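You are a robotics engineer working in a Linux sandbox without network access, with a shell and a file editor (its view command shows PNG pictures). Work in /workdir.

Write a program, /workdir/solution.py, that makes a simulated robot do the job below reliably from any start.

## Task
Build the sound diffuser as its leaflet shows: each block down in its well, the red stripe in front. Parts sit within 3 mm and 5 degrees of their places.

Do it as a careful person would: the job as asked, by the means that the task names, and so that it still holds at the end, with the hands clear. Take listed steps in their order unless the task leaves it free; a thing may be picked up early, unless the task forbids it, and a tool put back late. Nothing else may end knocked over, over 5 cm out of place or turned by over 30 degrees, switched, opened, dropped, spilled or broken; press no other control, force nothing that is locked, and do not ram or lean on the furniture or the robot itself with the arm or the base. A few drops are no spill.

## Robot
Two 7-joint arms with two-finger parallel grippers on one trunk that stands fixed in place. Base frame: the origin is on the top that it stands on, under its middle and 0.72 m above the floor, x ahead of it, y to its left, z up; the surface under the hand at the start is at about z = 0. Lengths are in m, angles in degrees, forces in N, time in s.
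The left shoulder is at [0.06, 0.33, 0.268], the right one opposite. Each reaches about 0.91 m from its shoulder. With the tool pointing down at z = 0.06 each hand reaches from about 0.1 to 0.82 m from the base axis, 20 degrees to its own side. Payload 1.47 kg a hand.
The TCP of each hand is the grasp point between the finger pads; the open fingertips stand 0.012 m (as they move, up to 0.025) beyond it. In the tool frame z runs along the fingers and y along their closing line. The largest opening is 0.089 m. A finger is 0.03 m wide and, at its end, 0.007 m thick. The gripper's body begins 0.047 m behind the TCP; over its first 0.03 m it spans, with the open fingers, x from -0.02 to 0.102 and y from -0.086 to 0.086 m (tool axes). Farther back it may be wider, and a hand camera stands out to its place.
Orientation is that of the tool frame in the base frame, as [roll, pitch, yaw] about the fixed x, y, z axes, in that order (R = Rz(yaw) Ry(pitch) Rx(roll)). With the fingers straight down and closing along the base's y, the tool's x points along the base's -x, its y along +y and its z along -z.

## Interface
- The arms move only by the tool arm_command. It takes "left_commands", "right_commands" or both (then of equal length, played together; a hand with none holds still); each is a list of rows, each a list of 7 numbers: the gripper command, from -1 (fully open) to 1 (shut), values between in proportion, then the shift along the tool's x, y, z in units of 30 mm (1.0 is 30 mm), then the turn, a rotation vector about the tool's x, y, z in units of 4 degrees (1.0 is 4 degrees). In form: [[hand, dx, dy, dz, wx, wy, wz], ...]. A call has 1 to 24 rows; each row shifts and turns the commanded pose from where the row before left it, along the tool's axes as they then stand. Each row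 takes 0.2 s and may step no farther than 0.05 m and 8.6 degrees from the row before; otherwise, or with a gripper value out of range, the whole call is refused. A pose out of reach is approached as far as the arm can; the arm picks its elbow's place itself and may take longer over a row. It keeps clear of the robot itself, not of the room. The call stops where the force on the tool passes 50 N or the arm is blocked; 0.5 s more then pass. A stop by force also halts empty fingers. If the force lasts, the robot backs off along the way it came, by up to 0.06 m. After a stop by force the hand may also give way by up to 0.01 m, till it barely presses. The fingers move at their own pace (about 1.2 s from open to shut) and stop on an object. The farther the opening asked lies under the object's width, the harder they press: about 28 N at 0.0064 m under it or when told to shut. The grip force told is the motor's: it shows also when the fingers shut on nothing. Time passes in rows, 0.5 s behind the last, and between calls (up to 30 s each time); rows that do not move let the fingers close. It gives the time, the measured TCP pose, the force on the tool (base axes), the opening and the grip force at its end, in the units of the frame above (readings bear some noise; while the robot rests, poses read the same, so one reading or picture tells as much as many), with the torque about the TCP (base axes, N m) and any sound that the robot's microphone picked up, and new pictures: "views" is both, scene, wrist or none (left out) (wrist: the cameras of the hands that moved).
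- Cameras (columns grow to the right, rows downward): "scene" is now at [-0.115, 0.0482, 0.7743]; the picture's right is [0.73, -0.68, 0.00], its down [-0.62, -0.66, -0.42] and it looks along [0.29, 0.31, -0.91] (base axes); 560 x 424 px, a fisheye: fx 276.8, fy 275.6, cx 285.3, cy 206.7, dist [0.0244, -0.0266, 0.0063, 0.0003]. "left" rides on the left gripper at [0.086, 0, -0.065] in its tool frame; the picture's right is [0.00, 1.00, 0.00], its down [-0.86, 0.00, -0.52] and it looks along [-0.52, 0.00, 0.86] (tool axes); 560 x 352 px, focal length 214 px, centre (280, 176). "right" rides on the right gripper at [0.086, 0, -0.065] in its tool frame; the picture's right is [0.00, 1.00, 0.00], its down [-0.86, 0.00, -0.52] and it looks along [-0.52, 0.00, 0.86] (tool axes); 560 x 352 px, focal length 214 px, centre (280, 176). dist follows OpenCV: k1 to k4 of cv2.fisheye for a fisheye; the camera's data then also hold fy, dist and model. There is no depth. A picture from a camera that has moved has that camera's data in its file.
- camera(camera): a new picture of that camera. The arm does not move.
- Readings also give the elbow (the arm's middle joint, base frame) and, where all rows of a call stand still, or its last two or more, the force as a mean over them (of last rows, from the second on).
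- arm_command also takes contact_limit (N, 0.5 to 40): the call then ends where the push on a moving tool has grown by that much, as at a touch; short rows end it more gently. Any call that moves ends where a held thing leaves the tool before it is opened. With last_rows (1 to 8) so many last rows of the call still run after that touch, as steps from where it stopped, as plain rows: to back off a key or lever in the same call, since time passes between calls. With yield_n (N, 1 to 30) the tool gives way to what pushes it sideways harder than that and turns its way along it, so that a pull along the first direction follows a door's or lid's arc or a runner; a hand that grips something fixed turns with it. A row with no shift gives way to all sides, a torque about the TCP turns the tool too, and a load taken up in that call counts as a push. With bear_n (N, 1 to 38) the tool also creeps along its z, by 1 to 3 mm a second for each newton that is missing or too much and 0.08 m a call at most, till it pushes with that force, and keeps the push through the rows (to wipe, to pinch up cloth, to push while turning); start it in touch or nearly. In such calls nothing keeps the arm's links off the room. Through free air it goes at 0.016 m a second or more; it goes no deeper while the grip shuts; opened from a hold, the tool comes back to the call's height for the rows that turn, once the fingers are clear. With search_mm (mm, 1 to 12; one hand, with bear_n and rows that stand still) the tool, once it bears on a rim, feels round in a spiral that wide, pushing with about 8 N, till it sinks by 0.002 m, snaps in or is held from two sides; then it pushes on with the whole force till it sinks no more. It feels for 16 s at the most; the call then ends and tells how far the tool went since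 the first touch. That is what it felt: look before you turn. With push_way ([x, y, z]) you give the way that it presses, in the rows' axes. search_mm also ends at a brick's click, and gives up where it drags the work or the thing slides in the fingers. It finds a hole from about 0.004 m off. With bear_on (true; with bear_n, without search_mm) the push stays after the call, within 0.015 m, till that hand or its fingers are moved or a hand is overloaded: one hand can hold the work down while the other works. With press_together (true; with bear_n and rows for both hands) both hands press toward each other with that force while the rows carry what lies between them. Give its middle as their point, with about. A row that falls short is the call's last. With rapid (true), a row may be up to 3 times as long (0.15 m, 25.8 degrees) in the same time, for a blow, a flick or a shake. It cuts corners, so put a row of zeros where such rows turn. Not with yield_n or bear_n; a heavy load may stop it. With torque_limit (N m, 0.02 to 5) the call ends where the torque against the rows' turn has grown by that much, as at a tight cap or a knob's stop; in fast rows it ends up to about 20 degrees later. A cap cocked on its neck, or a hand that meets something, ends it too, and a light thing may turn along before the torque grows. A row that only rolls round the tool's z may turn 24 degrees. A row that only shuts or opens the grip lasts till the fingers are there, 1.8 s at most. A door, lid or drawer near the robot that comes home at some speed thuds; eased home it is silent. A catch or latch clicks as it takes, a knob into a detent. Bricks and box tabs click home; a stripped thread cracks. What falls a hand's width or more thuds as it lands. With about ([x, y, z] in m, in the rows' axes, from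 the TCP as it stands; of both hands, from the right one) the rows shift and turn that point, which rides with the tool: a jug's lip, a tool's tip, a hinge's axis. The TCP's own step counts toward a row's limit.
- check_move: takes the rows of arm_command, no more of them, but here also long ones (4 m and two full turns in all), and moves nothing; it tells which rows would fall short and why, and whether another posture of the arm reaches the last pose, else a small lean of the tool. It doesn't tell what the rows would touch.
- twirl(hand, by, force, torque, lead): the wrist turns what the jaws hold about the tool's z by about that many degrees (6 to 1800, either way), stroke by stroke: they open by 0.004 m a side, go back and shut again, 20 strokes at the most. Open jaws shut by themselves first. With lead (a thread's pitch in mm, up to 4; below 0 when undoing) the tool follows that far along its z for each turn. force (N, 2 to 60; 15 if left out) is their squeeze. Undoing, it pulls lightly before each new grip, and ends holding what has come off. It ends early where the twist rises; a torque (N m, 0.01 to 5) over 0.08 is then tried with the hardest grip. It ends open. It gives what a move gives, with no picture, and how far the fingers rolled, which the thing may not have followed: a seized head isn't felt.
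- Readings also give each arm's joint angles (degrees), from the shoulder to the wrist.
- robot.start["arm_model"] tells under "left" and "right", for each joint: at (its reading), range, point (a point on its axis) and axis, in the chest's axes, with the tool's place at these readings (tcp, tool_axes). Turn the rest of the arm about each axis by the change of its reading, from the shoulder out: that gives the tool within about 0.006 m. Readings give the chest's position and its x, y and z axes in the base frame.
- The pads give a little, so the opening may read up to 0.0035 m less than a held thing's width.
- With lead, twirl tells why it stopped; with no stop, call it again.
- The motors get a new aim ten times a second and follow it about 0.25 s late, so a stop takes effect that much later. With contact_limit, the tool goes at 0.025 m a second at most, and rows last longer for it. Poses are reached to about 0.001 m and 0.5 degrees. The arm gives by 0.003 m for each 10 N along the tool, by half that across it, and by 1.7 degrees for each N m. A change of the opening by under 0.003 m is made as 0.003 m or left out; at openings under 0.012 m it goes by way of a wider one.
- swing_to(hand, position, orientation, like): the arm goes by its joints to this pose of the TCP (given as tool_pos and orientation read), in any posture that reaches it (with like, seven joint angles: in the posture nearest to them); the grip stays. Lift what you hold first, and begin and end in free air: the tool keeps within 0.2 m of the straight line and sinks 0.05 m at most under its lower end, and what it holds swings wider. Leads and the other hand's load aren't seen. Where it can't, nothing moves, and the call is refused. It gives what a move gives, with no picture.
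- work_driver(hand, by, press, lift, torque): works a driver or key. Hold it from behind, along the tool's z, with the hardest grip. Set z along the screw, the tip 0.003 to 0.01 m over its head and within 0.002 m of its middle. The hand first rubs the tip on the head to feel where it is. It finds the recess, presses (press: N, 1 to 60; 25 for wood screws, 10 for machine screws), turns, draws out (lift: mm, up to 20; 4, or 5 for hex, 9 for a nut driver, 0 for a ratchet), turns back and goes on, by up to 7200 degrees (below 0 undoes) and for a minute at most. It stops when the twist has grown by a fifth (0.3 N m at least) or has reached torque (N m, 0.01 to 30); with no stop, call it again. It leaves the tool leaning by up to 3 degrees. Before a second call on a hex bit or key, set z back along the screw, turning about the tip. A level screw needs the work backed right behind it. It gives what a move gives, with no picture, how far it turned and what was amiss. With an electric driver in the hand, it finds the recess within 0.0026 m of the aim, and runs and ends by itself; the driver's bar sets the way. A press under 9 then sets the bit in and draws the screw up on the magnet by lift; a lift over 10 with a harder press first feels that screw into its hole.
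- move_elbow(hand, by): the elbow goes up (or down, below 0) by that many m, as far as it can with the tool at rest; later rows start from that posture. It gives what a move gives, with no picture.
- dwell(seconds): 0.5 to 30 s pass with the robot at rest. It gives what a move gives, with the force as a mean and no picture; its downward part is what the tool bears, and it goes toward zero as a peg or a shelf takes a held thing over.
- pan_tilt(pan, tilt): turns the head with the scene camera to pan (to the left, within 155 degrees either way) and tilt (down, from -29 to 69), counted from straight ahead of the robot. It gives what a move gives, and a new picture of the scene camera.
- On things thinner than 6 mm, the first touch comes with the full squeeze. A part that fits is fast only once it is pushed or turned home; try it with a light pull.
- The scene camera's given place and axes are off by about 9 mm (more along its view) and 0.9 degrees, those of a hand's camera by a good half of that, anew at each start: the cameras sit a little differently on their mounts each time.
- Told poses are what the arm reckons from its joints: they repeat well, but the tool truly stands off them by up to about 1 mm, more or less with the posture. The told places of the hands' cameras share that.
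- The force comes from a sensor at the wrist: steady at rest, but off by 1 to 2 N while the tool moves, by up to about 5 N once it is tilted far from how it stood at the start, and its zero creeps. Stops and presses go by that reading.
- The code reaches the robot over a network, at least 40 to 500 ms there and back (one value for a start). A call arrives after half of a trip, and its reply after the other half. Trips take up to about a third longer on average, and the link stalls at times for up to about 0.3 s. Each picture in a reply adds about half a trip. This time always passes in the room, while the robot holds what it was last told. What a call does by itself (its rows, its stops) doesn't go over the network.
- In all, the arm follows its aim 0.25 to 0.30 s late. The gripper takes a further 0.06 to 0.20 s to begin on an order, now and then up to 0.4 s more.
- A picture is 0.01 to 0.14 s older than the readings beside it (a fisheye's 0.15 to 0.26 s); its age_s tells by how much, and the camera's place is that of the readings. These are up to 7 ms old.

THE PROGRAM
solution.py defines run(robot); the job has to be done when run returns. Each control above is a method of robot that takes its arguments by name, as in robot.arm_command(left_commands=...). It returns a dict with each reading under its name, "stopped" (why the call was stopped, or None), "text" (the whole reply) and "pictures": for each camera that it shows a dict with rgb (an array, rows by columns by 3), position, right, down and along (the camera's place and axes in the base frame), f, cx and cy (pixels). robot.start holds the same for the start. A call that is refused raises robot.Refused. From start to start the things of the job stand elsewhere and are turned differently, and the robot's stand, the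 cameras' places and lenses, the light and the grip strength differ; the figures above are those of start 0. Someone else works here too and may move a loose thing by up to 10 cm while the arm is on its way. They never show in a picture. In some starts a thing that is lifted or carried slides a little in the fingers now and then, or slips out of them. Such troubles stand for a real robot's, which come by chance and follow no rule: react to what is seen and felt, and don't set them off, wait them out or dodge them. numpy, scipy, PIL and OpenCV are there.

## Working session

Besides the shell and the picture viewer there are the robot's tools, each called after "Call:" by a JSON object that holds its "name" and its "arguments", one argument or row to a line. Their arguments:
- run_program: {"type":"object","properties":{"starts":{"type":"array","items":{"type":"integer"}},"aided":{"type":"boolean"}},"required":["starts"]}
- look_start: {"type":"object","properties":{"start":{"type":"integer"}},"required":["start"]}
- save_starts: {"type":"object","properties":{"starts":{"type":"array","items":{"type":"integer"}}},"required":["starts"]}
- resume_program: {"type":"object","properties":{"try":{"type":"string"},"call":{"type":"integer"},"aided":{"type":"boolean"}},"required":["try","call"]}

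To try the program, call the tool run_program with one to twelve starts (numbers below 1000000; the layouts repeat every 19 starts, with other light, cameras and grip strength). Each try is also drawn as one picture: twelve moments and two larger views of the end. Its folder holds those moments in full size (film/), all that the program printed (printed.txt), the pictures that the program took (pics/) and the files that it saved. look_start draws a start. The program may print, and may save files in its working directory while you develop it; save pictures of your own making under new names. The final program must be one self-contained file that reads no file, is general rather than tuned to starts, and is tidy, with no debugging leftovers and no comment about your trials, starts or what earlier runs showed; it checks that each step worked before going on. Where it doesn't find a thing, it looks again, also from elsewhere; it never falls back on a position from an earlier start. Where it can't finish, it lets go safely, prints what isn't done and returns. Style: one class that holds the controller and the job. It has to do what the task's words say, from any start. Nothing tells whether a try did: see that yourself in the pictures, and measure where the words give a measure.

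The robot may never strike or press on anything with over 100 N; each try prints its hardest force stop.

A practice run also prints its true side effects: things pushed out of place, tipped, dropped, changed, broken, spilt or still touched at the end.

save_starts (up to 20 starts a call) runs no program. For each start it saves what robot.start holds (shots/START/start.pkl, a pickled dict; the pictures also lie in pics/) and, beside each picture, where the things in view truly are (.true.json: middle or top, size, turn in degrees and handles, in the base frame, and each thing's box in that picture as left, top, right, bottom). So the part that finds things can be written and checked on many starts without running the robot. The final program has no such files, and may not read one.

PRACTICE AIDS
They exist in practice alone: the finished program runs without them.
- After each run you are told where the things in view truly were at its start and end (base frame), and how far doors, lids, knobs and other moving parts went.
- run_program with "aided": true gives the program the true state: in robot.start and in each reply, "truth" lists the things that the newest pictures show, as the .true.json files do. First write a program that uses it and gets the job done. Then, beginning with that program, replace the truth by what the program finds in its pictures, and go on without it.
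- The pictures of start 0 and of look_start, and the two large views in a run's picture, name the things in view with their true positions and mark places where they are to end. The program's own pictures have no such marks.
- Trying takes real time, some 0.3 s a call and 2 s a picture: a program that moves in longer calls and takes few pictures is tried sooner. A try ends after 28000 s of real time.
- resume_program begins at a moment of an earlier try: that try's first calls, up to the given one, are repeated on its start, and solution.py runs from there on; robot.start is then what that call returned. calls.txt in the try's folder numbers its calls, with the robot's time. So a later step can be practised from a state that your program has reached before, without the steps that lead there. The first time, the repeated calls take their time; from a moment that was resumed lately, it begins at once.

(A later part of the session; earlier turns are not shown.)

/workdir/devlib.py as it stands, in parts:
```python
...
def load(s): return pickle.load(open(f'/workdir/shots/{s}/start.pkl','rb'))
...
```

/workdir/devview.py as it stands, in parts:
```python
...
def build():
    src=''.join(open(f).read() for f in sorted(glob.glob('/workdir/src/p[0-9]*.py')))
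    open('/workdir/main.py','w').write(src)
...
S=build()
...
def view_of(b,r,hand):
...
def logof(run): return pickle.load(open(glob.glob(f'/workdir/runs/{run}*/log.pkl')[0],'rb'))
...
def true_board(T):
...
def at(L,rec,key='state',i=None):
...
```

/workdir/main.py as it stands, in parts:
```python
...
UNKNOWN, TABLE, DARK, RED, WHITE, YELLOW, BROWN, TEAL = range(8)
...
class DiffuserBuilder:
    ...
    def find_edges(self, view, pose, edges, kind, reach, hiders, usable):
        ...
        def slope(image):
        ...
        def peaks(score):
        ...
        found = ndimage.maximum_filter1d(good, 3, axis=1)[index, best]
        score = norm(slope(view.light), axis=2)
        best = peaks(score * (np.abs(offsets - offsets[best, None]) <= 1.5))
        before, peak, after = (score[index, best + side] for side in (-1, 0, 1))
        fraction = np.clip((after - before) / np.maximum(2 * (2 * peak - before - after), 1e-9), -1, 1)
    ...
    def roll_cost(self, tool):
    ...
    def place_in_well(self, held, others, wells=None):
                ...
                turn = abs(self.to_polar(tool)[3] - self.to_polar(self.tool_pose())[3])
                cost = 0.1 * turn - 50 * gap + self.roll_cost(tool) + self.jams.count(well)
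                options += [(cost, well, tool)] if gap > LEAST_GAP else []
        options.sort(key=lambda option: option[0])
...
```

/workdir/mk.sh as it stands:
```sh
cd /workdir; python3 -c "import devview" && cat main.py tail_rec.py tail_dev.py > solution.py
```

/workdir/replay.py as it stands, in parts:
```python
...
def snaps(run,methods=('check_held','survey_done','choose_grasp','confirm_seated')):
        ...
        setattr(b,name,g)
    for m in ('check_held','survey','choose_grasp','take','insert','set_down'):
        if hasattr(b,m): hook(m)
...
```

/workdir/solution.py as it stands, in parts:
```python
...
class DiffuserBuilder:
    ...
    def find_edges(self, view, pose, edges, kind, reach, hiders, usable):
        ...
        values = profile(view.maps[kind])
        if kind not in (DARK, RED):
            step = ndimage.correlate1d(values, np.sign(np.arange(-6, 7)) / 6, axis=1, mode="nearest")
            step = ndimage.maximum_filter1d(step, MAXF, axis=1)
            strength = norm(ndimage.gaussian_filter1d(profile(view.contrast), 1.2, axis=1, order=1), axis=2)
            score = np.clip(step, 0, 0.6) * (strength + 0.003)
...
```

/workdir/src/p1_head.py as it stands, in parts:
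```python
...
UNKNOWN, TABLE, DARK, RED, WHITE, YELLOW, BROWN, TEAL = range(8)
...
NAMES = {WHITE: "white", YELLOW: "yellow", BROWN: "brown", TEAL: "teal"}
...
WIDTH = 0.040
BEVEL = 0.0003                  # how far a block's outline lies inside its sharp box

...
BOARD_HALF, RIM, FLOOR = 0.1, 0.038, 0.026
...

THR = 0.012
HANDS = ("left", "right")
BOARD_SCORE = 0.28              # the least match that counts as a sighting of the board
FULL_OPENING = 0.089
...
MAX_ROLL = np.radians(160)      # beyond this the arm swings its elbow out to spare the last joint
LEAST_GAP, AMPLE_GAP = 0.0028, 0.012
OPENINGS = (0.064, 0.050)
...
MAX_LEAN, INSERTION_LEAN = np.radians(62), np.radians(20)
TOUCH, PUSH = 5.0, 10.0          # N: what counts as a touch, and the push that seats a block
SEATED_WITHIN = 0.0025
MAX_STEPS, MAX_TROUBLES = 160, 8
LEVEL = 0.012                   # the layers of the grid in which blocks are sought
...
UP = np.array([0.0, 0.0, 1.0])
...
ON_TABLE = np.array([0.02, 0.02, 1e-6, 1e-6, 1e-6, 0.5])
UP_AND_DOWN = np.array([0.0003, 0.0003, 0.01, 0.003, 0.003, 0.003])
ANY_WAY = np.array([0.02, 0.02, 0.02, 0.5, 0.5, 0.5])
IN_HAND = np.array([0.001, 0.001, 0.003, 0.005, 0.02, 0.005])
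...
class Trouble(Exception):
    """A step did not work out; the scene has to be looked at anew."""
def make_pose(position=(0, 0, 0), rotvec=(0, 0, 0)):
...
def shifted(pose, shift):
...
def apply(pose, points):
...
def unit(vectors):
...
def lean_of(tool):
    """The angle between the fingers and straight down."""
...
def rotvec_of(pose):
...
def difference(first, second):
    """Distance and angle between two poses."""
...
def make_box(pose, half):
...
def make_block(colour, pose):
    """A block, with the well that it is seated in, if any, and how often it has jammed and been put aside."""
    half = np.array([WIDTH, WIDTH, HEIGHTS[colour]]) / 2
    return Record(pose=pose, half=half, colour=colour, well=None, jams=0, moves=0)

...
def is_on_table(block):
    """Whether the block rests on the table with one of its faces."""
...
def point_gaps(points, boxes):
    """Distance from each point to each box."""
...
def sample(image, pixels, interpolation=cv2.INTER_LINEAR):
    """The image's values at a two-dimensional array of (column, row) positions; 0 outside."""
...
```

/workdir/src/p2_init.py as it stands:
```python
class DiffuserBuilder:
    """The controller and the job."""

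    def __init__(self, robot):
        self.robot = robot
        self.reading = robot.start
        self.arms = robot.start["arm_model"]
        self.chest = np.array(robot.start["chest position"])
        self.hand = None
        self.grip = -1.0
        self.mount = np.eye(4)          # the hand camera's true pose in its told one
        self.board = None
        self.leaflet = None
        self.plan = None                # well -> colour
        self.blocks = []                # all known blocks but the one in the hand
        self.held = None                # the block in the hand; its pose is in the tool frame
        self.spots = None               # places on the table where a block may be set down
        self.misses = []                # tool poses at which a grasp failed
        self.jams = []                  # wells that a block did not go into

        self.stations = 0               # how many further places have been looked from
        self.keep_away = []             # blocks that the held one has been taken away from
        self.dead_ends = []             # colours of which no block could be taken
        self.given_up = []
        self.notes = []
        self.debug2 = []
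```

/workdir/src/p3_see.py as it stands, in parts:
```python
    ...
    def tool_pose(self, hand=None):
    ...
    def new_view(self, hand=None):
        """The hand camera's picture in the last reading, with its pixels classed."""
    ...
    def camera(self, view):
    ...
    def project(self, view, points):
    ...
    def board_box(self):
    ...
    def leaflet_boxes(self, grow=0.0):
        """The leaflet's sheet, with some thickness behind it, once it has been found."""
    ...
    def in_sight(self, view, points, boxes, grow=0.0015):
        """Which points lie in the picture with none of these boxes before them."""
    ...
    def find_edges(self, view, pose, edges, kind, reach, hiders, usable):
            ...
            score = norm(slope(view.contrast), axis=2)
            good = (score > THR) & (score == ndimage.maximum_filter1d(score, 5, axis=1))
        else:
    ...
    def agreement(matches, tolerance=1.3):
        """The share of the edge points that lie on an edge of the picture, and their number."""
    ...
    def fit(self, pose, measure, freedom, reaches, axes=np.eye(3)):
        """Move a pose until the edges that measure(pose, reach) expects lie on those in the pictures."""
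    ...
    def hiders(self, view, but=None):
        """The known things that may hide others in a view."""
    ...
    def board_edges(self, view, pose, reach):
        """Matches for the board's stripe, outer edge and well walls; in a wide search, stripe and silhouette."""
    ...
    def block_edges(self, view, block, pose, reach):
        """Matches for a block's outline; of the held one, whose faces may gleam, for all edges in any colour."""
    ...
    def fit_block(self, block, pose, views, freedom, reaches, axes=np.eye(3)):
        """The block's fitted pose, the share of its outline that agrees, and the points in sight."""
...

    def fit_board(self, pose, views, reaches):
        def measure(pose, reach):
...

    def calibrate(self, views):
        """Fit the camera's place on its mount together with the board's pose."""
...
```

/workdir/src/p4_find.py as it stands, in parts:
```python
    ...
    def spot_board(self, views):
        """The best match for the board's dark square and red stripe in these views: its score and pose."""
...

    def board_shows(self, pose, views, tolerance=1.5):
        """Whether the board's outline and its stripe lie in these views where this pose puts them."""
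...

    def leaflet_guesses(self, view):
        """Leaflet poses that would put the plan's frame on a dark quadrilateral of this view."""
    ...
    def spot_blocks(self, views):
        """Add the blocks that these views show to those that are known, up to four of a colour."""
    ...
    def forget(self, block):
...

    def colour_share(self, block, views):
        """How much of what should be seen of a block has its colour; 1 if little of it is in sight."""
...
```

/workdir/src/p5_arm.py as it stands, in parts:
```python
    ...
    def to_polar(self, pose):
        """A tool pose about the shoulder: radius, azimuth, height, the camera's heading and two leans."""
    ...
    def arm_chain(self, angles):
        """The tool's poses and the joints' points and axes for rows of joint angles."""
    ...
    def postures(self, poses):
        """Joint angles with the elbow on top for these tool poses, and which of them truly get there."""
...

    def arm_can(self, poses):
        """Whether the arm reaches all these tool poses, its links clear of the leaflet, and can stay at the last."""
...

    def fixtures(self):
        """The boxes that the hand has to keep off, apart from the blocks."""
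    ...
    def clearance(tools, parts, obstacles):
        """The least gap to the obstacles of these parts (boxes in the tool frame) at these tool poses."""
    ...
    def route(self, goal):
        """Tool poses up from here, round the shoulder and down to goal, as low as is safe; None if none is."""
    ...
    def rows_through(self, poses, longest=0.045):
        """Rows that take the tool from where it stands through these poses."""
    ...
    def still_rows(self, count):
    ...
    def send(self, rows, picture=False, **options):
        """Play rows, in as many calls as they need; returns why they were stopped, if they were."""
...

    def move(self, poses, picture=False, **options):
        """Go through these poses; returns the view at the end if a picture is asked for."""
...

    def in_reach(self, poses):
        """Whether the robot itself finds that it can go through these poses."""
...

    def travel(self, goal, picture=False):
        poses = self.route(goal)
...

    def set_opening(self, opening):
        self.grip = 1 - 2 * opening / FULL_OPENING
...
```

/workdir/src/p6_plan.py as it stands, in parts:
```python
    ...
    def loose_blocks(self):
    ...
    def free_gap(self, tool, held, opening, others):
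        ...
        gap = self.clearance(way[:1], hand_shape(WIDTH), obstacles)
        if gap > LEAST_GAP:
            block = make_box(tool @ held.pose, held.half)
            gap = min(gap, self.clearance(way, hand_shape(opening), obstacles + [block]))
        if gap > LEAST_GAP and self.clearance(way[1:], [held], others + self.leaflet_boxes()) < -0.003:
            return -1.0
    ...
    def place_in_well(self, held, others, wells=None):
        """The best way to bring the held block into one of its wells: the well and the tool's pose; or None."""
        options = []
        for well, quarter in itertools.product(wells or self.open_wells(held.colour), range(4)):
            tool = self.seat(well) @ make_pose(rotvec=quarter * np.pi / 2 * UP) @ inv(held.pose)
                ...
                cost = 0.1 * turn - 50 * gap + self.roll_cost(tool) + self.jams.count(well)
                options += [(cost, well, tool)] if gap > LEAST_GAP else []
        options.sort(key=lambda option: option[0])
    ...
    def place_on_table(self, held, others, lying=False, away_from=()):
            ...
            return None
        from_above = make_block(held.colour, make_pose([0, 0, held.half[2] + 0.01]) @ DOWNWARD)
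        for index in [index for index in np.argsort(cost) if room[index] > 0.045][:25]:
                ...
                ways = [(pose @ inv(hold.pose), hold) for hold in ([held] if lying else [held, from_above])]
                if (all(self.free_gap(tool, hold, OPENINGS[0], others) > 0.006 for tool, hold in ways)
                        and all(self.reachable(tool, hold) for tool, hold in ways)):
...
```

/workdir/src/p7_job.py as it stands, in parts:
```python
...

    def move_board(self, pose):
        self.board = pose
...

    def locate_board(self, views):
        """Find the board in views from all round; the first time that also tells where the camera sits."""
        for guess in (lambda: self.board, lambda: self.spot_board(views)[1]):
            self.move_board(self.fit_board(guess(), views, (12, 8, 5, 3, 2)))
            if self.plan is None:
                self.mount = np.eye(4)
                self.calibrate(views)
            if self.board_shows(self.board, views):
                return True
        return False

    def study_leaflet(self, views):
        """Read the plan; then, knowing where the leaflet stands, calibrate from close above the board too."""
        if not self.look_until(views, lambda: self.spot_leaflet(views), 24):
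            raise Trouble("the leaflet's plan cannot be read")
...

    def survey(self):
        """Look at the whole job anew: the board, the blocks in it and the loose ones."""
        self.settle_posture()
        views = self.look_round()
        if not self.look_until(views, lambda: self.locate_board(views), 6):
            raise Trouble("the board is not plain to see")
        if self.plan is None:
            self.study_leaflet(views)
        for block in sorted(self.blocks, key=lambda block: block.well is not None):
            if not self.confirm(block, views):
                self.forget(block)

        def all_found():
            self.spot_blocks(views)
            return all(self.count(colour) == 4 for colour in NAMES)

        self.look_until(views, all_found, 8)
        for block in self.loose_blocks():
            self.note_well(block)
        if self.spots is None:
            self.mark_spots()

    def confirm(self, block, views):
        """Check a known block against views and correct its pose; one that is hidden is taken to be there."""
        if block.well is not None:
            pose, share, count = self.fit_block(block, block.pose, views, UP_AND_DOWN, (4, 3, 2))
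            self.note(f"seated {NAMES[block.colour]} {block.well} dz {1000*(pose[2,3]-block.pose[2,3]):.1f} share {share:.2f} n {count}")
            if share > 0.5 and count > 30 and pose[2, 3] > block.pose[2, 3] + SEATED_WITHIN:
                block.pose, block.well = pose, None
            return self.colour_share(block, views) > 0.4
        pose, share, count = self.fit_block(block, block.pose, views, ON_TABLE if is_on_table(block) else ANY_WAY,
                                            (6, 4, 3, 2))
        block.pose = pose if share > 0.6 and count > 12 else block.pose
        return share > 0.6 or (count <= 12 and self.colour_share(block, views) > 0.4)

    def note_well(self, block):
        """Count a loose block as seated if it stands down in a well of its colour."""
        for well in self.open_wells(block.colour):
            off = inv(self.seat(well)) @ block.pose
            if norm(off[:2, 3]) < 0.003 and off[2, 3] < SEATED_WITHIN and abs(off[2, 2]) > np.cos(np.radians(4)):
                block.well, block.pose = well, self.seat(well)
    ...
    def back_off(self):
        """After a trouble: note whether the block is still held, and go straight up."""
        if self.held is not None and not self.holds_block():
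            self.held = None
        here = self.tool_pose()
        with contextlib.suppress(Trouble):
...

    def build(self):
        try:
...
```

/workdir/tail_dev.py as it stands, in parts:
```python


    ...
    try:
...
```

```bash
cd /workdir && python3 - <<'E'
def sub(f,a,b):
    s=open(f).read(); assert s.count(a)==1,(f,a,s.count(a)); open(f,'w').write(s.replace(a,b))
def between(f,a,b,new):
    s=open(f).read(); i=s.index(a); j=s.index(b,i) if b else len(s); open(f,'w').write(s[:i]+new+s[j:])
H='src/p1_head.py'
sub(H,'THR = 0.012\n',''); sub('src/p3_see.py','score > THR','score > 0.012')
sub(H,'BEVEL = 0.0003 ','BEVEL = 0.0005 ')
sub(H,'LEAST_GAP, AMPLE_GAP = 0.0028, 0.012','SLIM_GAP, LEAST_GAP, AMPLE_GAP = 0.0005, 0.0028, 0.012')
sub(H,'TOUCH, PUSH = 5.0, 10.0          # N','TOUCH, PUSH = 5.0, 7.0          # N')
sub(H,'MAX_STEPS, MAX_TROUBLES = 160, 8','MAX_STEPS, MAX_TROUBLES = 160, 12')
sub(H,'how often it has jammed and been put aside','its hitches in the hand and its moves on the table')
sub(H,'jams=0, moves=0','hitches=0, moves=0')
sub(H,'''    """A block, with the well that it is seated in, if any, and its hitches in the hand and its moves on the table."""''','''    """A block, with the well that it is seated in, if any, its hitches in the hand and its moves on the table."""''')
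open('src/p2_init.py','w').write('''

class DiffuserBuilder:
    """The controller and the job."""

    def __init__(self, robot):
        self.robot = robot
        self.reading = robot.start
        self.arms = robot.start["arm_model"]
        self.chest = np.array(robot.start["chest position"])
        self.hand = None
        self.grip = -1.0
        self.mount = np.eye(4)          # the hand camera's true pose in its told one
        self.board = None
        self.leaflet = None
        self.plan = None                # well -> colour
        self.blocks = []                # all known blocks but the one in the hand
        self.held = None                # the block in the hand; its pose is in the tool frame
        self.spots = None               # places on the table where a block may be set down
        self.surveyed = False           # whether nothing has cast doubt on the last survey
        self.stations = 0               # how many further places have been looked from
        self.keep_away = []             # points that the held block is to be set down away from
        self.misses = []                # tool poses at which a grasp failed
        self.jams = []                  # wells that a block did not go into
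        self.dead_ends = []             # a colour for each time that no block of it could be taken
        self.troubles = 0               # since the last block was seated
        self.notes = []
        self.debug2 = []

''')
# --- seeing
F='src/p3_see.py'
between(F,'    def fit_board(self','    def calibrate','''    def seated_edges(self, view, reach):
        return [self.block_edges(view, block, block.pose, reach) for block in self.blocks if block.well is not None]

    def move_board(self, pose):
        self.board = pose
        for block in self.blocks:
            if block.well is not None:
                block.pose = self.seat(block.well)

    def fit_board(self, guess, views, reaches):
        """Move the board, with the blocks in it, from this guess to where the views show it."""
        def measure(pose, reach):
            self.move_board(pose)
            return [match for view in views
                    for match in self.board_edges(view, pose, reach) + self.seated_edges(view, reach)]

        self.move_board(self.fit(guess, measure, ON_TABLE, reaches))

''')
F='src/p4_find.py'
between(F,'    def board_shows(self','    def leaflet_guesses','''    def board_shows(self, views):
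        """Whether the board's outline, its stripe and the blocks in it lie in these views where they should."""
        stripe, outer, walls = zip(*(self.board_edges(view, self.board, 4) for view in views))
        seated = [match for view in views for match in self.seated_edges(view, 4)]
        outer_share, outer_count = self.agreement([*stripe, *outer, *seated], 1.5)
        wall_share, wall_count = self.agreement(walls, 1.5)
        self.debug = (outer_share, outer_count, wall_share, wall_count)
        return outer_share > 0.55 and outer_count > 15 and (wall_share > 0.7 or wall_count < outer_count / 2)

''')
between(F,'    def colour_share(self',None,'''    def classes_in(self, box, views):
        """The classes that the views show at those points inside a box which nothing known hides."""
        points = apply(box.pose, np.mgrid[-1:2, -1:2, -1:2].reshape(3, -1).T * (box.half - 0.006))
        classes = []
        for view in views:
            seen = self.in_sight(view, points, self.hiders(view, box) + [self.board_box()], 0.003)
            classes.append(sample(view.classes, self.project(view, points)[None], cv2.INTER_NEAREST)[0][seen])
        classes = np.concatenate(classes)
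        return classes[classes != UNKNOWN]

    def looks_gone(self, block, views):
        """Whether enough of a block's place is in sight, and too little of that has its colour."""
        classes = self.classes_in(block, views)
        return len(classes) >= 8 and np.mean(classes == block.colour) < 0.35
''')
# --- arm
F='src/p5_arm.py'
between(F,'    def arm_can(self','    def fixtures','''    def arm_gaps(self, angles):
        """The gap between the arm's links and the leaflet for each row of joint angles."""
        if self.leaflet is None:
            return np.full(len(angles), np.inf)
        _, points, axes = self.arm_chain(angles)
        shoulder, upper_arm = points[:, 1], axes[:, 2] * np.sign(self.arms[self.hand]["axis"][0][2])
        links = [(shoulder - 0.06 * axes[:, 1], 0.16 * upper_arm, 0.0615),
                 (shoulder + 0.1 * upper_arm, 0.2 * upper_arm, 0.057),
                 (points[:, 3], points[:, 5] - points[:, 3], 0.07)]
        return np.min([point_gaps(start + share * length, self.leaflet_boxes())[:, 0] - radius
                       for start, length, radius in links for share in np.linspace(0, 1, 11)], axis=0)

    def arm_can(self, poses):
        """Whether the arm reaches all these tool poses, its links clear of the leaflet, and can stay at the last."""
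        angles, reached = self.postures(poses)
        return reached.all() and abs(angles[-1, 6]) < MAX_ROLL and self.arm_gaps(angles).min() > 0

''')
between(F,'    def move(self','    def in_reach','''    def move(self, poses, picture=False):
        """Go through these poses; returns the view at the end if a picture is asked for."""
        for way in (poses, poses[-1:]):
            stopped = self.send(self.rows_through(way) + self.still_rows(2 if picture else 0), picture)
            if stopped:
                break
            if difference(self.tool_pose(), poses[-1])[0] < 0.005:
                return self.new_view() if picture else None
        raise Trouble(f"the arm did not get there ({stopped or 'out of reach'})")

''')
between(F,'    def travel(self','    def set_opening','''    def is_tight(self, poses):
        """At which tool poses the arm needs its elbow on top to keep clear of the leaflet."""
        return self.arm_gaps(self.postures(poses)[0]) < 0.015

    def raise_elbow(self):
        if abs(self.reading[self.hand + "_joint angles"][2]) > 6:
            with contextlib.suppress(self.robot.Refused):
                before = self.reading[self.hand + "_joint angles"], self.reading["time_s"]
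                self.reading = self.robot.move_elbow(hand=self.hand, by=0.15)
                self.note(f"elbow {before} {self.reading[self.hand + '_joint angles']} {self.reading['stopped']}")

    def travel(self, goal, picture=False):
        poses = self.route(goal)
        if poses is None:
            raise Trouble("no free way to the next pose")
        first_tight = np.argmax(self.is_tight(poses))
        if first_tight:
            self.move(poses[:first_tight])
            self.raise_elbow()
        return self.move(poses[first_tight:], picture)

''')
# --- planning
F='src/p6_plan.py'
sub(F,'''        if gap > LEAST_GAP:
            block =''','''        if gap > SLIM_GAP:
            block =''')
sub(F,'        if gap > LEAST_GAP and self.clearance(way[1:]','        if gap > SLIM_GAP and self.clearance(way[1:]')
sub(F,'''        options = []
        for well, quarter''','''        options, least = [], SLIM_GAP if held is self.held else LEAST_GAP
        for well, quarter''')
sub(F,'if gap > LEAST_GAP else []','if gap > least else []')
sub(F,'''        from_above =''','''        least = LEAST_GAP if held is self.held else 0.006
        from_above =''')
sub(F,'others) > 0.006 for tool','others) > least for tool')
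# --- job
F='src/p7_job.py'
between(F,'    def move_board(self','    def study_leaflet','''    def locate_board(self, views):
        """Find the board where it was, near there or anywhere; at first that also tells where the camera sits."""
        before = self.board
        for guess, reaches in ((before, (4, 3, 2)), (before, (12, 8, 5, 3, 2)), (None, (12, 8, 5, 3, 2))):
            self.fit_board(self.spot_board(views)[1] if guess is None else guess, views, reaches)
            if self.plan is None:
                self.mount = np.eye(4)
                self.calibrate(views)
            if self.board_shows(views):
                return True
        self.move_board(before)
        return False

''')
between(F,'    def survey(self','    def build(self','''    def survey(self):
        """Look at the whole job anew: the board, the blocks in it and the loose ones."""
        def all_found():
            self.spot_blocks(views)
            return all(self.count(colour) == 4 for colour in NAMES)

        views = self.look_round()
        if not self.look_until(views, lambda: self.locate_board(views), 6):
            raise Trouble("the board is not plain to see")
        if self.plan is None:
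            self.study_leaflet(views)
        for block in self.loose_blocks():
            if not self.confirm(block, views):
                self.forget(block)
        self.spot_blocks(views)
        for block in self.blocks:
            if block.well is not None and self.looks_gone(block, views):
                self.forget(block)
        self.look_until(views, all_found, 8)
        for block in self.blocks:
            self.judge_seat(block, views)
        if self.spots is None:
            self.mark_spots()
        self.surveyed = True
        self.note("survey " + " ".join(f"{NAMES[k.colour][0]}{k.pose[:3,3].round(3)}{np.degrees(np.arccos(min(1, abs(k.pose[2,2])))):.0f}" for k in self.loose_blocks() if not is_on_table(k) or abs(k.pose[2,2]) < .9) + f" views {len(views)} count {len(self.blocks)}")

    def confirm(self, block, views):
        """Check a loose block against views and correct its pose; one that is hidden is taken to be there."""
        freedom = ON_TABLE if is_on_table(block) else ANY_WAY
        pose, share, count = self.fit_block(block, block.pose, views, freedom, (6, 4, 3, 2))
        if count <= 12:
            return not self.looks_gone(block, views)
        block.pose = pose if share > 0.6 else block.pose
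        return share > 0.6

    def judge_seat(self, block, views):
        """Tell by its height whether a block in a well of its colour is down; if it was felt to be, allow more."""
        limit = SEATED_WITHIN * (1 if block.well is None else 2)
        for well in self.open_wells(block.colour) if block.well is None else [block.well]:
            seat = self.seat(well)
            if norm((block.pose - seat)[:3, 3]) < 0.007 and abs(block.pose[2, 2]) > np.cos(np.radians(10)):
                pose, share, count = self.fit_block(block, seat, views, UP_AND_DOWN, (5, 3, 2))
                self.note(f"seated {NAMES[block.colour]} {well} dz {1000*(pose[2,3]-seat[2,3]):.1f} share {share:.2f} n {count}")
                if share > 0.6 and count > 30:
                    block.pose, block.well = (seat, well) if pose[2, 3] < seat[2, 3] + limit else (pose, None)

    def check_scene(self, view):
        """Call for a new survey if a block in this view has left its place."""
        if any(self.looks_gone(block, [view]) for block in self.blocks):
            self.surveyed = False
            self.note("SCENE " + str([(NAMES[block.colour], block.well, block.pose[:2, 3].round(2)) for block in self.blocks if self.looks_gone(block, [view])]))

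    # ------------------------------------------------------------------ taking and placing a block

    def feel_down(self, poses):
        """Go slowly through these poses; returns whether something was touched on the way."""
        if self.is_tight(poses).any():
            self.raise_elbow()
        return bool(self.send(self.rows_through(poses, 0.02), contact_limit=TOUCH))

    def holds_block(self):
        return abs(self.reading[self.hand + "_opening"] - WIDTH) < 0.004

    def take(self, grasp):
        """Look at the block from above, grip it and lift it; leave off if the look calls for a new plan."""
        block = grasp.block
        self.grip = 1 - 2 * grasp.opening / FULL_OPENING
        planned = block.pose @ grasp.hold
        self.misses.append(planned)
        view = self.travel(self.way_out(planned, None)[-1], picture=True)
        self.misses.pop()
        if not self.confirm(block, [view]):
            raise Trouble(f"the {NAMES[block.colour]} block is not where it was")
        self.check_scene(view)
        tool = block.pose @ grasp.hold
        self.note(f"take {NAMES[block.colour]} at {block.pose[:3,3].round(4)} moved {1000*difference(planned, tool)[0]:.1f} lean {np.degrees(lean_of(tool)):.0f} heading {np.degrees(self.to_polar(tool)[3]):.0f} open {grasp.opening} cost {grasp.cost:.2f}")
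        if not self.surveyed or difference(planned, tool)[0] > 0.004 or difference(planned, tool)[1] > 0.12:
            return
        way = [self.way_out(tool, None)[-1], tool]
        self.misses.append(tool)
        if not self.in_reach(way):
            self.note("not in reach")
            return
        if self.feel_down(way) or difference(self.tool_pose(), tool)[0] > 0.003:
            raise Trouble("the hand did not get down to the block")
        self.set_opening(0.0)
        if not self.holds_block():
            self.set_opening(grasp.opening)
            raise Trouble("the fingers did not close on the block")
        self.misses.pop()
        self.forget(block)
        self.held, block.pose, block.well = block, inv(self.tool_pose()) @ tool @ grasp.held.pose, None
        self.move(self.way_out(self.tool_pose(), self.held)[-1:])

    def measure_held(self, view, least=-0.003, most=0.027):
        """Measure how the block sits in the fingers, which it may have slid down; returns whether that is plain."""
        if not self.holds_block():
            raise Trouble("the block has left the fingers")
        expected, axes, fits = view.tool @ self.held.pose, view.tool[:3, :3], []
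        pads, down = apply(view.tool, 0.01 * UP), unit(view.tool[2, 1] * axes[:, 1] - UP)
        for tip in (0.0, 0.08, -0.08, 0.16, -0.16, 0.28, -0.28):
            for slide in np.arange(least, most, 0.003):
                guess = make_pose(pads, tip * axes[:, 1]) @ shifted(expected, slide * down - pads)
                pose, share, _ = self.fit_block(self.held, guess, [view], IN_HAND, (5, 3, 2), axes)
                fits.append((share - 0.1 * (tip != 0) - 0.3 * abs(tip) - 4 * abs(slide), pose))
            share, pose = max(fits, key=lambda fit: fit[0])
            if share > 0.7:
                break
        step = inv(expected) @ pose
        self.note(f"held {(step[:3,3]*1000).round(1)} {np.degrees(rotvec_of(step)).round(1)} share {share:.2f} fits {len(fits)}")
        self.debug = share
        distance, angle = difference(expected, pose)
        if share > 0.5 and (distance > 0.0018 or angle > 0.03):
            self.held.pose = inv(view.tool) @ pose
        return share > 0.5

    def height_over_seat(self, well):
        return (self.tool_pose() @ self.held.pose)[2, 3] - self.seat(well)[2, 3]

    def push_down(self, well):
        """Push the held block down, giving way to the well's walls; if it stays on the rim, feel round for them."""
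        way = (-UP @ self.tool_pose()[:3, :3]).tolist()
        for attempt in range(5):
            on_rim = attempt == 2 and self.height_over_seat(well) > 0.6 * (RIM - FLOOR)
            manner = {"search_mm": 3} if on_rim else {"yield_n": 2}
            stopped = self.send(self.still_rows(10), bear_n=PUSH + attempt, push_way=way, **manner)
            self.note(f"push {well} {attempt} {on_rim} high {1000*self.height_over_seat(well):.1f} off {(((self.tool_pose() @ self.held.pose) - self.seat(well))[:2,3]*1000).round(1)} F {self.reading[self.hand+'_contact_force']} {(stopped or '')[30:70]}")
            bears = self.reading[self.hand + "_contact_force"][2] > PUSH / 2
            if not self.holds_block() or (bears and self.height_over_seat(well) < 0.6 * (RIM - FLOOR) - 0.001 * attempt):
                return

    def insert(self, well, tool):
        """Carry the held block over its well, look, push it down and let go once it is seen to be down."""
        name, board = NAMES[self.held.colour], self.board
        view = self.travel(self.way_out(tool, self.held)[-1], picture=True)
        if not self.measure_held(view):
            raise Trouble(f"it is not plain how the {name} block sits in the fingers")
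        found = self.locate_board([view])
        self.note(f"board {((self.board - board)[:2,3]*1000).round(1)} {np.round(self.debug, 2)}")
        if not found:
            raise Trouble("the board is not where it was")
        self.check_scene(view)
        place = self.place_in_well(self.held, self.blocks, [well])
        if place is None or difference(place[1], tool)[0] > 0.03 or difference(place[1], tool)[1] > 0.3:
            return
        tool = place[1]
        if not self.feel_down([self.way_out(tool, self.held)[-1], shifted(tool, UP * (RIM - FLOOR + 0.008))]):
            self.feel_down([shifted(tool, UP * (RIM - FLOOR + 0.002))])
        if self.height_over_seat(well) < RIM - FLOOR + 0.01:
            self.push_down(well)
        self.reading = {**self.reading, **self.robot.camera(camera=self.hand)}
        high = self.height_over_seat(well)
        self.measure_held(self.new_view(), high - (RIM - FLOOR), min(high, 0.027) + 0.002)
        if abs(self.height_over_seat(well)) > SEATED_WITHIN:
            self.jams.append(well)
            raise Trouble(f"the {name} block did not go down into its well")
        block = self.let_go(OPENINGS[-1])
        block.well, block.pose = well, self.seat(well)
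        self.troubles = 0
        self.surveyed &= self.colour_due() is not None

    def let_go(self, opening):
        block, self.held = self.held, None
        block.pose, block.hitches = self.tool_pose() @ block.pose, 0
        self.blocks.append(block)
        self.set_opening(opening)
        return block

    def set_down(self, tool):
        """Stand or lay the held block on the table, unless a look shows that the place is taken."""
        pose = tool @ self.held.pose
        view = self.travel(self.way_out(tool, self.held)[-1], picture=True)
        self.measure_held(view)
        self.check_scene(view)
        self.locate_board([view])
        tool = pose @ inv(self.held.pose)
        classes = self.classes_in(make_box(make_pose([*pose[:2, 3], 0.007]), [0.03, 0.03, 0.007]), [view])
        if np.sum(classes >= WHITE) > 0.4 * len(classes) and len(self.keep_away) < 12:
            self.keep_away = self.keep_away + [pose[:3, 3]]
            self.note("spot taken")
            return
        if self.free_gap(tool, self.held, OPENINGS[0], self.blocks) < SLIM_GAP:
            return
        self.feel_down([self.way_out(tool, self.held)[-1], shifted(tool, -0.001 * UP)])
        self.note(f"set down at {pose[:3,3].round(3)} high {1000*(self.tool_pose()[2, 3] - tool[2, 3]):.1f} lean {np.degrees(lean_of(tool)):.0f}")
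        if self.tool_pose()[2, 3] > tool[2, 3] + 0.03 and self.held.hitches < 4:
            self.keep_away = self.keep_away + [pose[:3, 3]]
            raise Trouble("the block touched something on its way down")
        self.surveyed &= self.holds_block() and self.tool_pose()[2, 3] < tool[2, 3] + 0.004
        block = self.let_go(OPENINGS[0])
        block.pose, block.moves = pose, block.moves + 1

    # ------------------------------------------------------------------ the job

    def colour_due(self):
        """The lowest colour that has an empty well and has not been given up."""
        return next((colour for colour in NAMES if self.open_wells(colour) and self.dead_ends.count(colour) < 3), None)

    def pick(self):
        colour = self.colour_due()
        grasp, self.keep_away = self.choose_grasp(colour)
        if grasp is None:
            self.dead_ends.append(colour)
            raise Trouble(f"no {NAMES[colour]} block can be taken")
        self.take(grasp)

    def place(self):
        """Put the held block into its well if its turn has come and it sits well in the hand; else on the table."""
        due = self.held.colour == self.colour_due() and self.held.hitches < 2
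        place = self.place_in_well(self.held, self.blocks) if due else None
        if place is None:
            self.put_aside()
        else:
            self.insert(*place)

    def put_aside(self):
        for lying, away_from in itertools.product((False, True), (self.keep_away, [])):
            tool = self.place_on_table(self.held, self.blocks, lying, away_from)
            if tool is not None:
                return self.set_down(tool)
        raise Trouble("there is no room to set the block down")

    def back_off(self):
        """Note whether the block is still held, and go straight up."""
        if self.held is not None and not self.holds_block():
            self.held = None
            self.set_opening(OPENINGS[0])
        with contextlib.suppress(Trouble):
            self.move(self.way_out(self.tool_pose(), self.held)[-1:])

    def work(self):
        """Seat the blocks, looking round at the start, after each trouble and at the end."""
        for _ in range(MAX_STEPS):
            try:
                if self.held is not None:
                    self.place()
                elif not self.surveyed:
                    self.survey()
                elif self.colour_due() is not None:
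                    self.pick()
                else:
                    return
            except (Trouble, self.robot.Refused) as trouble:
                print(f"Trying again: {trouble}.")
                self.note(f"TROUBLE {trouble}")
                self.surveyed, self.troubles = False, self.troubles + 1
                self.back_off()
                if self.held is not None:
                    self.held.hitches += 1
                if self.troubles > MAX_TROUBLES:
                    return

''')
sub('src/p5_arm.py','''        raise Trouble(f"the arm did not get there ({stopped or 'out of reach'})")''','''        if self.held is not None and not self.holds_block():
            raise Trouble("the block has left the fingers")
        raise Trouble(f"the arm did not get there ({stopped or 'out of reach'})")''')
sub('replay.py',"('check_held','survey'","('check_held','measure_held','survey'")
E
python3 - <<'E'
import pickle,glob
for f in sorted(glob.glob('/workdir/runs/0*/log.pkl'))[:9]:
    for n,k,r in pickle.load(open(f,'rb')):
        if n=='camera': print(f,list(r.keys())); break
E
grep -l "robot.camera" runs/*/solution.py; grep -n "robot.camera" -A3 runs/00[4-9]*/solution.py | head -20
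```

```text
runs/008_start0/solution.py
runs/009_start0/solution.py
runs/008_start0/solution.py:65:        robot.camera(camera='left')
runs/008_start0/solution.py-66-    for az in [-45,-35,-25,-12,0,12,25,35,45]:
runs/008_start0/solution.py-67-        q=np.array([-az,40,0,30,0,60,0.0]); swing(h,q)
runs/008_start0/solution.py-68-        for j2 in range(46,80,4):
--
runs/009_start0/solution.py:65:        robot.camera(camera='left')
runs/009_start0/solution.py-66-    for az in [45,35,25,12,0,-12,-25,-35,-45]:
runs/009_start0/solution.py-67-        q=np.array([-az,38,0,45,0,60,0.0]); p,R,_,_=chain(M[h],q,chest); d.move(h,p[0],R[0])
runs/009_start0/solution.py-68-        try: swing(h,q)Traceback (most recent call last):
  File "<stdin>", line 3, in <module>
ValueError: too many values to unpack (expected 3)
```

```bash
cd /workdir && cat > ed.py <<'E'
def sub(f,a,b):
    f='/workdir/src/'+f; s=open(f).read(); assert s.count(a)==1,(f,a,s.count(a)); open(f,'w').write(s.replace(a,b))
def between(f,a,b,new):
    f='/workdir/src/'+f; s=open(f).read(); i=s.index(a); j=s.index(b,i) if b else len(s); open(f,'w').write(s[:i]+new+s[j:])
H,I,SEE,FIND,ARM,PLAN,JOB='p1_head.py p2_init.py p3_see.py p4_find.py p5_arm.py p6_plan.py p7_job.py'.split()
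E
python3 - <<'E'
from ed import *
sub(JOB,'self.height_over_seat(well) < 0.6 * (RIM - FLOOR) - 0.001 * attempt)','self.height_over_seat(well) < SEATED_WITHIN)')
sub(JOB,'''        self.reading = {**self.reading, **self.robot.camera(camera=self.hand)}
''','''        self.send(self.still_rows(1), picture=True)
''')
E
cat > tail_rec.py <<'E'


class _Recorder:
    def __init__(s, robot):
        s._r = robot; s.start = robot.start; s.Refused = robot.Refused; s.log = [('start', {}, robot.start)]
    def __getattr__(s, name):
        def call(**kw):
            try:
                r = getattr(s._r, name)(**kw)
            except s.Refused as e:
                s.log.append((name, kw, str(e))); raise
            s.log.append((name, kw, r)); return r
        return call
    def save(s):
        import pickle
        pickle.dump(s.log, open('log.pkl', 'wb'))
E
bash mk.sh; python3 -m pyflakes main.py 2>/dev/null | head; cat > t22.py <<'E'
from t18 import *
# board check at hovers with the new code, on the old logs
for run in sys.argv[1:]:
    L=logof(run); Z=snaps(run); sv=[r for r in Z if r['name']=='survey']
    b=at(L,sv[0],'after'); V=[view_of(b,r,b.hand) for r in pics(L,sv[0])]; b.calibrate(V); mount=b.mount; out=[]
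    for rec in [r for r in Z if r['name']=='check_held' and not L[r['i']][1].get('bear_n')][::2][:16]:
        b=at(L,rec); b.mount=mount; v=b.new_view(); ok=b.locate_board([v]); T=[t for t in b.reading['truth'] if t['name']=='diffuser board']
        gone=[S.NAMES[k.colour][0] for k in b.blocks if b.looks_gone(k,[v])]
        if T: out.append('%d:%s%s %.2f/%d %.2f/%d%s'%(sum(k.well is not None for k in b.blocks),'' if ok else 'FAIL',((b.board-true_board(T))[:2,3]*1000).round(1),*b.debug,gone or ''))
    print(run,' | '.join(out))
E
(python3 t22.py 014_start14 014_start0 014_start6 > tmp/o1 2>&1 & python3 t22.py 014_start9 014_start12 014_start5 > tmp/o2 2>&1; wait); cat tmp/o1 tmp/o2
```

```text
014_start14 0:[-0.1  0.1] 0.80/45 0.93/150 | 2:[-0.2 -0.8] 0.81/69 1.00/58 | 4:[-0.5  0.4] 0.81/131 1.00/83 | 5:[ 0.1 -0.1] 0.78/55 0.80/35 | 6:[ 0.1 -0.4] 0.98/149 0.85/82 | 8:[-0.3  0.2] 0.95/224 0.77/43 | 10:[-0.3 -0.1] 0.86/143 0.82/28 | 12:[0.1 0.3] 0.93/111 0.00/0 | 14:[-0.1 -0.2] 0.92/201 0.67/3 | 14:[0. 0.] 0.93/278 0.50/12 | 14:[0.4 0.2] 0.86/231 0.70/10 | 14:[0.1 0.2] 0.84/231 0.40/10
014_start0 0:[ 0.3 -0.1] 1.00/54 1.00/122 | 2:[ 1.1 -0.1] 0.95/114 1.00/119 | 3:[-0.  -0.3] 0.97/91 0.74/54 | 4:[0.8 0.2] 0.83/121 0.93/89 | 5:[0.3 0.1] 0.94/116 0.83/29 | 6:[1.6 0.3] 0.84/152 0.93/56 | 6:[ 1.  -0.2] 0.92/170 0.84/73 | 6:[ 1.4 -0.1] 0.96/145 1.00/56 | 7:[1.6 0. ] 0.97/75 0.91/11 | 7:[ 1.7 -1. ] 1.00/21 0.00/0 | 7:[1.1 0.1] 0.95/260 0.84/56 | 7:[ 0.8 -0.1] 0.92/193 0.82/62 | 9:[1.  0.2] 0.93/245 0.72/40 | 11:[ 0.1 -0.7] 0.93/43 0.00/0 | 14:[ 0.3 -0.2] 0.89/303 0.67/6
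014_start6 0:[0.7 0.5] 0.94/68 0.96/188 | 0:[ 0.1 -0.8] 0.68/53 0.97/40 | 1:[-0.7  0.8] 0.77/71 0.86/102 | 0:[-0.2  0.2] 0.70/54 0.96/46 | 1:FAIL[ 4.  -0.2] 0.93/70 0.69/119 | 0:[0.8 0.3] 1.00/35 0.75/8 | 1:[0.3 0.4] 0.98/64 0.67/18 | 1:[0.2 0.2] 0.88/65 0.78/18 | 0:[-0.3  0.6] 0.86/59 0.98/107 | 0:FAIL[-0.9  0.6] 0.61/51 0.44/45 | 1:[-1.   1.1] 0.88/60 0.96/48 | 1:[-1.2  0.7] 0.88/73 0.93/122 | 1:[-1.1  0.4] 0.89/74 0.96/120 | 1:[-0.8  0.5] 0.83/77 0.92/124 | 1:[-0.   1.2] 0.93/69 0.83/23 | 1:[-0.3  1. ] 0.87/68 0.73/22
014_start9 0:[0.  0.7] 0.84/70 0.99/135 | 2:[ 0.8 -0.5] 0.88/69 0.92/72 | 4:[ 0.2 -0.1] 0.96/109 0.75/76 | 6:[0.8 0.2] 0.94/171 0.86/88 | 5:[ 0.8 -0.3] 0.95/134 0.91/54 | 7:[ 1. -0.] 0.93/219 0.91/69 | 1:FAIL[ 0.6 -0. ] 0.08/25 0.00/2 | 2:[ 0.7 -0.1] 0.97/98 0.85/89 | 3:[0.5 0.5] 0.98/88 0.91/64 | 2:[0.5 0.2] 0.96/78 0.90/78 | 4:[1.  0.1] 0.91/128 0.85/110 | 4:[ 0.3 -0.1] 0.98/161 0.89/102 | 2:[1.4 0. ] 0.94/79 0.93/81 | 4:[ 1.3 -0.1] 0.90/124 0.87/112 | 1:FAIL[1.  0.4] 0.09/23 0.50/4
014_start12 0:[-0.4 -0.8] 0.92/66 0.95/184 | 2:[-1.1  0.1] 0.96/55 0.94/82 | 4:[-0.6  0.2] 0.84/150 0.96/85 | 6:[ 0.2 -0.2] 0.89/99 0.76/33 | 2:[-0.7 -0.6] 0.79/86 0.96/71 | 4:[ 0.2 -0.1] 0.99/89 0.77/22 | 3:[-0.4 -0.1] 0.96/83 0.91/56 | 5:[ 0.2 -0.5] 0.93/168 0.78/74 | 2:FAIL[-0.3  0.3] 0.00/0 0.00/0 | 3:[-1.1  0.5] 0.83/109 0.94/78 | 5:[-0.4 -0.1] 0.94/135 0.49/47 | 2:[-0.6 -0.1] 0.77/78 0.89/82 | 2:[-0.6  0.5] 0.78/78 0.91/75 | 4:[-1.1  0.2] 1.00/87 0.88/69 | 6:[-0.5  0.6] 0.88/101 0.79/33 | 7:[ 0.3 -0.1] 0.94/128 0.72/29
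014_start5 0:[ 0.9 -0.1] 0.96/52 1.00/131 | 2:[-0.3  0.1] 0.94/89 0.84/58 | 3:[0.3 0.2] 0.95/85 0.94/96 | 5:[ 0.5 -0.5] 0.85/155 0.92/85 | 7:[ 1.2 -1.2] 0.98/44 0.77/22 | 8:[ 0.6 -0.2] 0.93/212 0.70/44 | 4:[-0.   0.8] 0.92/73 0.85/33 | 3:[0.2 0.3] 0.97/77 0.98/65 | 5:[0.4 0.5] 0.94/99 0.87/31 | 6:[1.7 0.6] 0.88/166 0.92/37 | 2:FAIL[1.3 0.4] 0.00/0 0.00/0 | 3:[ 0.9 -0.3] 0.88/67 0.95/58 | 5:[ 0.3 -0.4] 0.89/85 0.90/59 | 4:[ 0.4 -0. ] 0.94/95 0.95/65 | 6:[ 1.3 -0.1] 0.89/83 0.85/54 | 8:[ 1.1 -0.1] 0.92/186 0.79/48
```

```bash
cd /workdir && python3 - <<'E'
from ed import *
sub(SEE,'''        score = norm(slope(view.light), axis=2)
        best = peaks(score * (np.abs(offsets - offsets[best, None]) <= 1.5))
''','''        if kind not in (DARK, RED):
            score = norm(slope(view.light), axis=2)
            best = peaks(score * (np.abs(offsets - offsets[best, None]) <= 1.5))
''')
sub(PLAN,'''                cost = 0.1 * turn - 50 * gap + self.roll_cost(tool) + self.jams.count(well)
''','''                facing = unit(tool[:3, 0] * [1, 1, 0]) @ (self.board - tool)[:3, 3]     # the camera's side shows most
                cost = 0.1 * turn - 50 * gap - 4 * facing + self.roll_cost(tool) + self.jams.count(well)
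''')
E
bash mk.sh; (python3 t22.py 014_start6 > tmp/o1 2>&1 & python3 t22.py 014_start12 > tmp/o2 2>&1; wait); cat tmp/o1 tmp/o2; python3 t10.py | cut -c1-60
```

```text
014_start6 0:[0.6 0.5] 0.91/69 0.98/188 | 0:[-0.1 -0.5] 1.00/53 1.00/41 | 1:[-0.9  0.6] 0.87/71 0.91/102 | 0:[-0.4  0.3] 1.00/54 1.00/46 | 1:[-0.7  0.2] 0.91/70 0.89/119 | 0:[-0.6  0.1] 1.00/37 0.75/8 | 1:[-0.6  1.4] 1.00/65 1.00/18 | 1:[-0.6  1.4] 1.00/73 1.00/18 | 0:[-0.3  0.7] 0.98/59 1.00/107 | 0:[-1.5  1.8] 1.00/47 1.00/26 | 1:[-1.5  1. ] 0.93/59 1.00/48 | 1:[-1.4  0.8] 0.86/76 0.96/123 | 1:[-1.2  0.5] 0.88/74 0.98/122 | 1:[-1.1  0.7] 0.86/76 0.94/122 | 1:[-0.9  2. ] 0.93/69 1.00/23 | 1:[-1.1  2.1] 0.95/76 1.00/22
014_start12 0:[-0.3 -0.9] 0.82/66 1.00/184 | 2:[-1.4 -0. ] 1.00/56 0.95/82 | 4:[-0.8  0.3] 0.96/152 1.00/85 | 6:[-0.1 -0.4] 0.95/101 0.81/31 | 2:[-0.7 -0.5] 1.00/86 0.97/71 | 4:[ 0.1 -0.2] 0.99/89 0.87/23 | 3:[-0.5 -0.2] 0.96/83 0.93/57 | 5:[ 0.1 -0.5] 0.92/169 0.92/75 | 2:[ 0.1 -1.6] 0.94/17 0.00/0 | 3:[-1.3  0.6] 0.99/110 0.94/78 | 5:[-0.6 -0.1] 0.93/134 0.61/46 | 2:[-0.6 -0. ] 0.99/78 0.95/82 | 2:[-0.6  0.6] 0.99/78 0.92/75 | 4:[-1.2  0.1] 1.00/87 0.91/70 | 6:[-0.8  0.6] 0.95/101 0.84/32 | 7:[ 0.4 -0. ] 0.94/128 0.85/26
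011_start0 403 12s w0/64/14 w0/64/14 w0/64/14 w30/64/11>[0.6
012_start14 454 8s w7/50/11 w0/64/14 w0/64/14 w0/64/14 y0/64
012_start5 391 10s w0/50/14 w0/64/14 w0/64/11 w14/64/11 y0/6
012_start9 449 8s w0/64/14 w0/64/14 w0/64/14 w0/64/14 y0/64/
012_start16 400 11s w30/64/11>[ 0.26 -0.67](2s) w22/64/11>[ 
```

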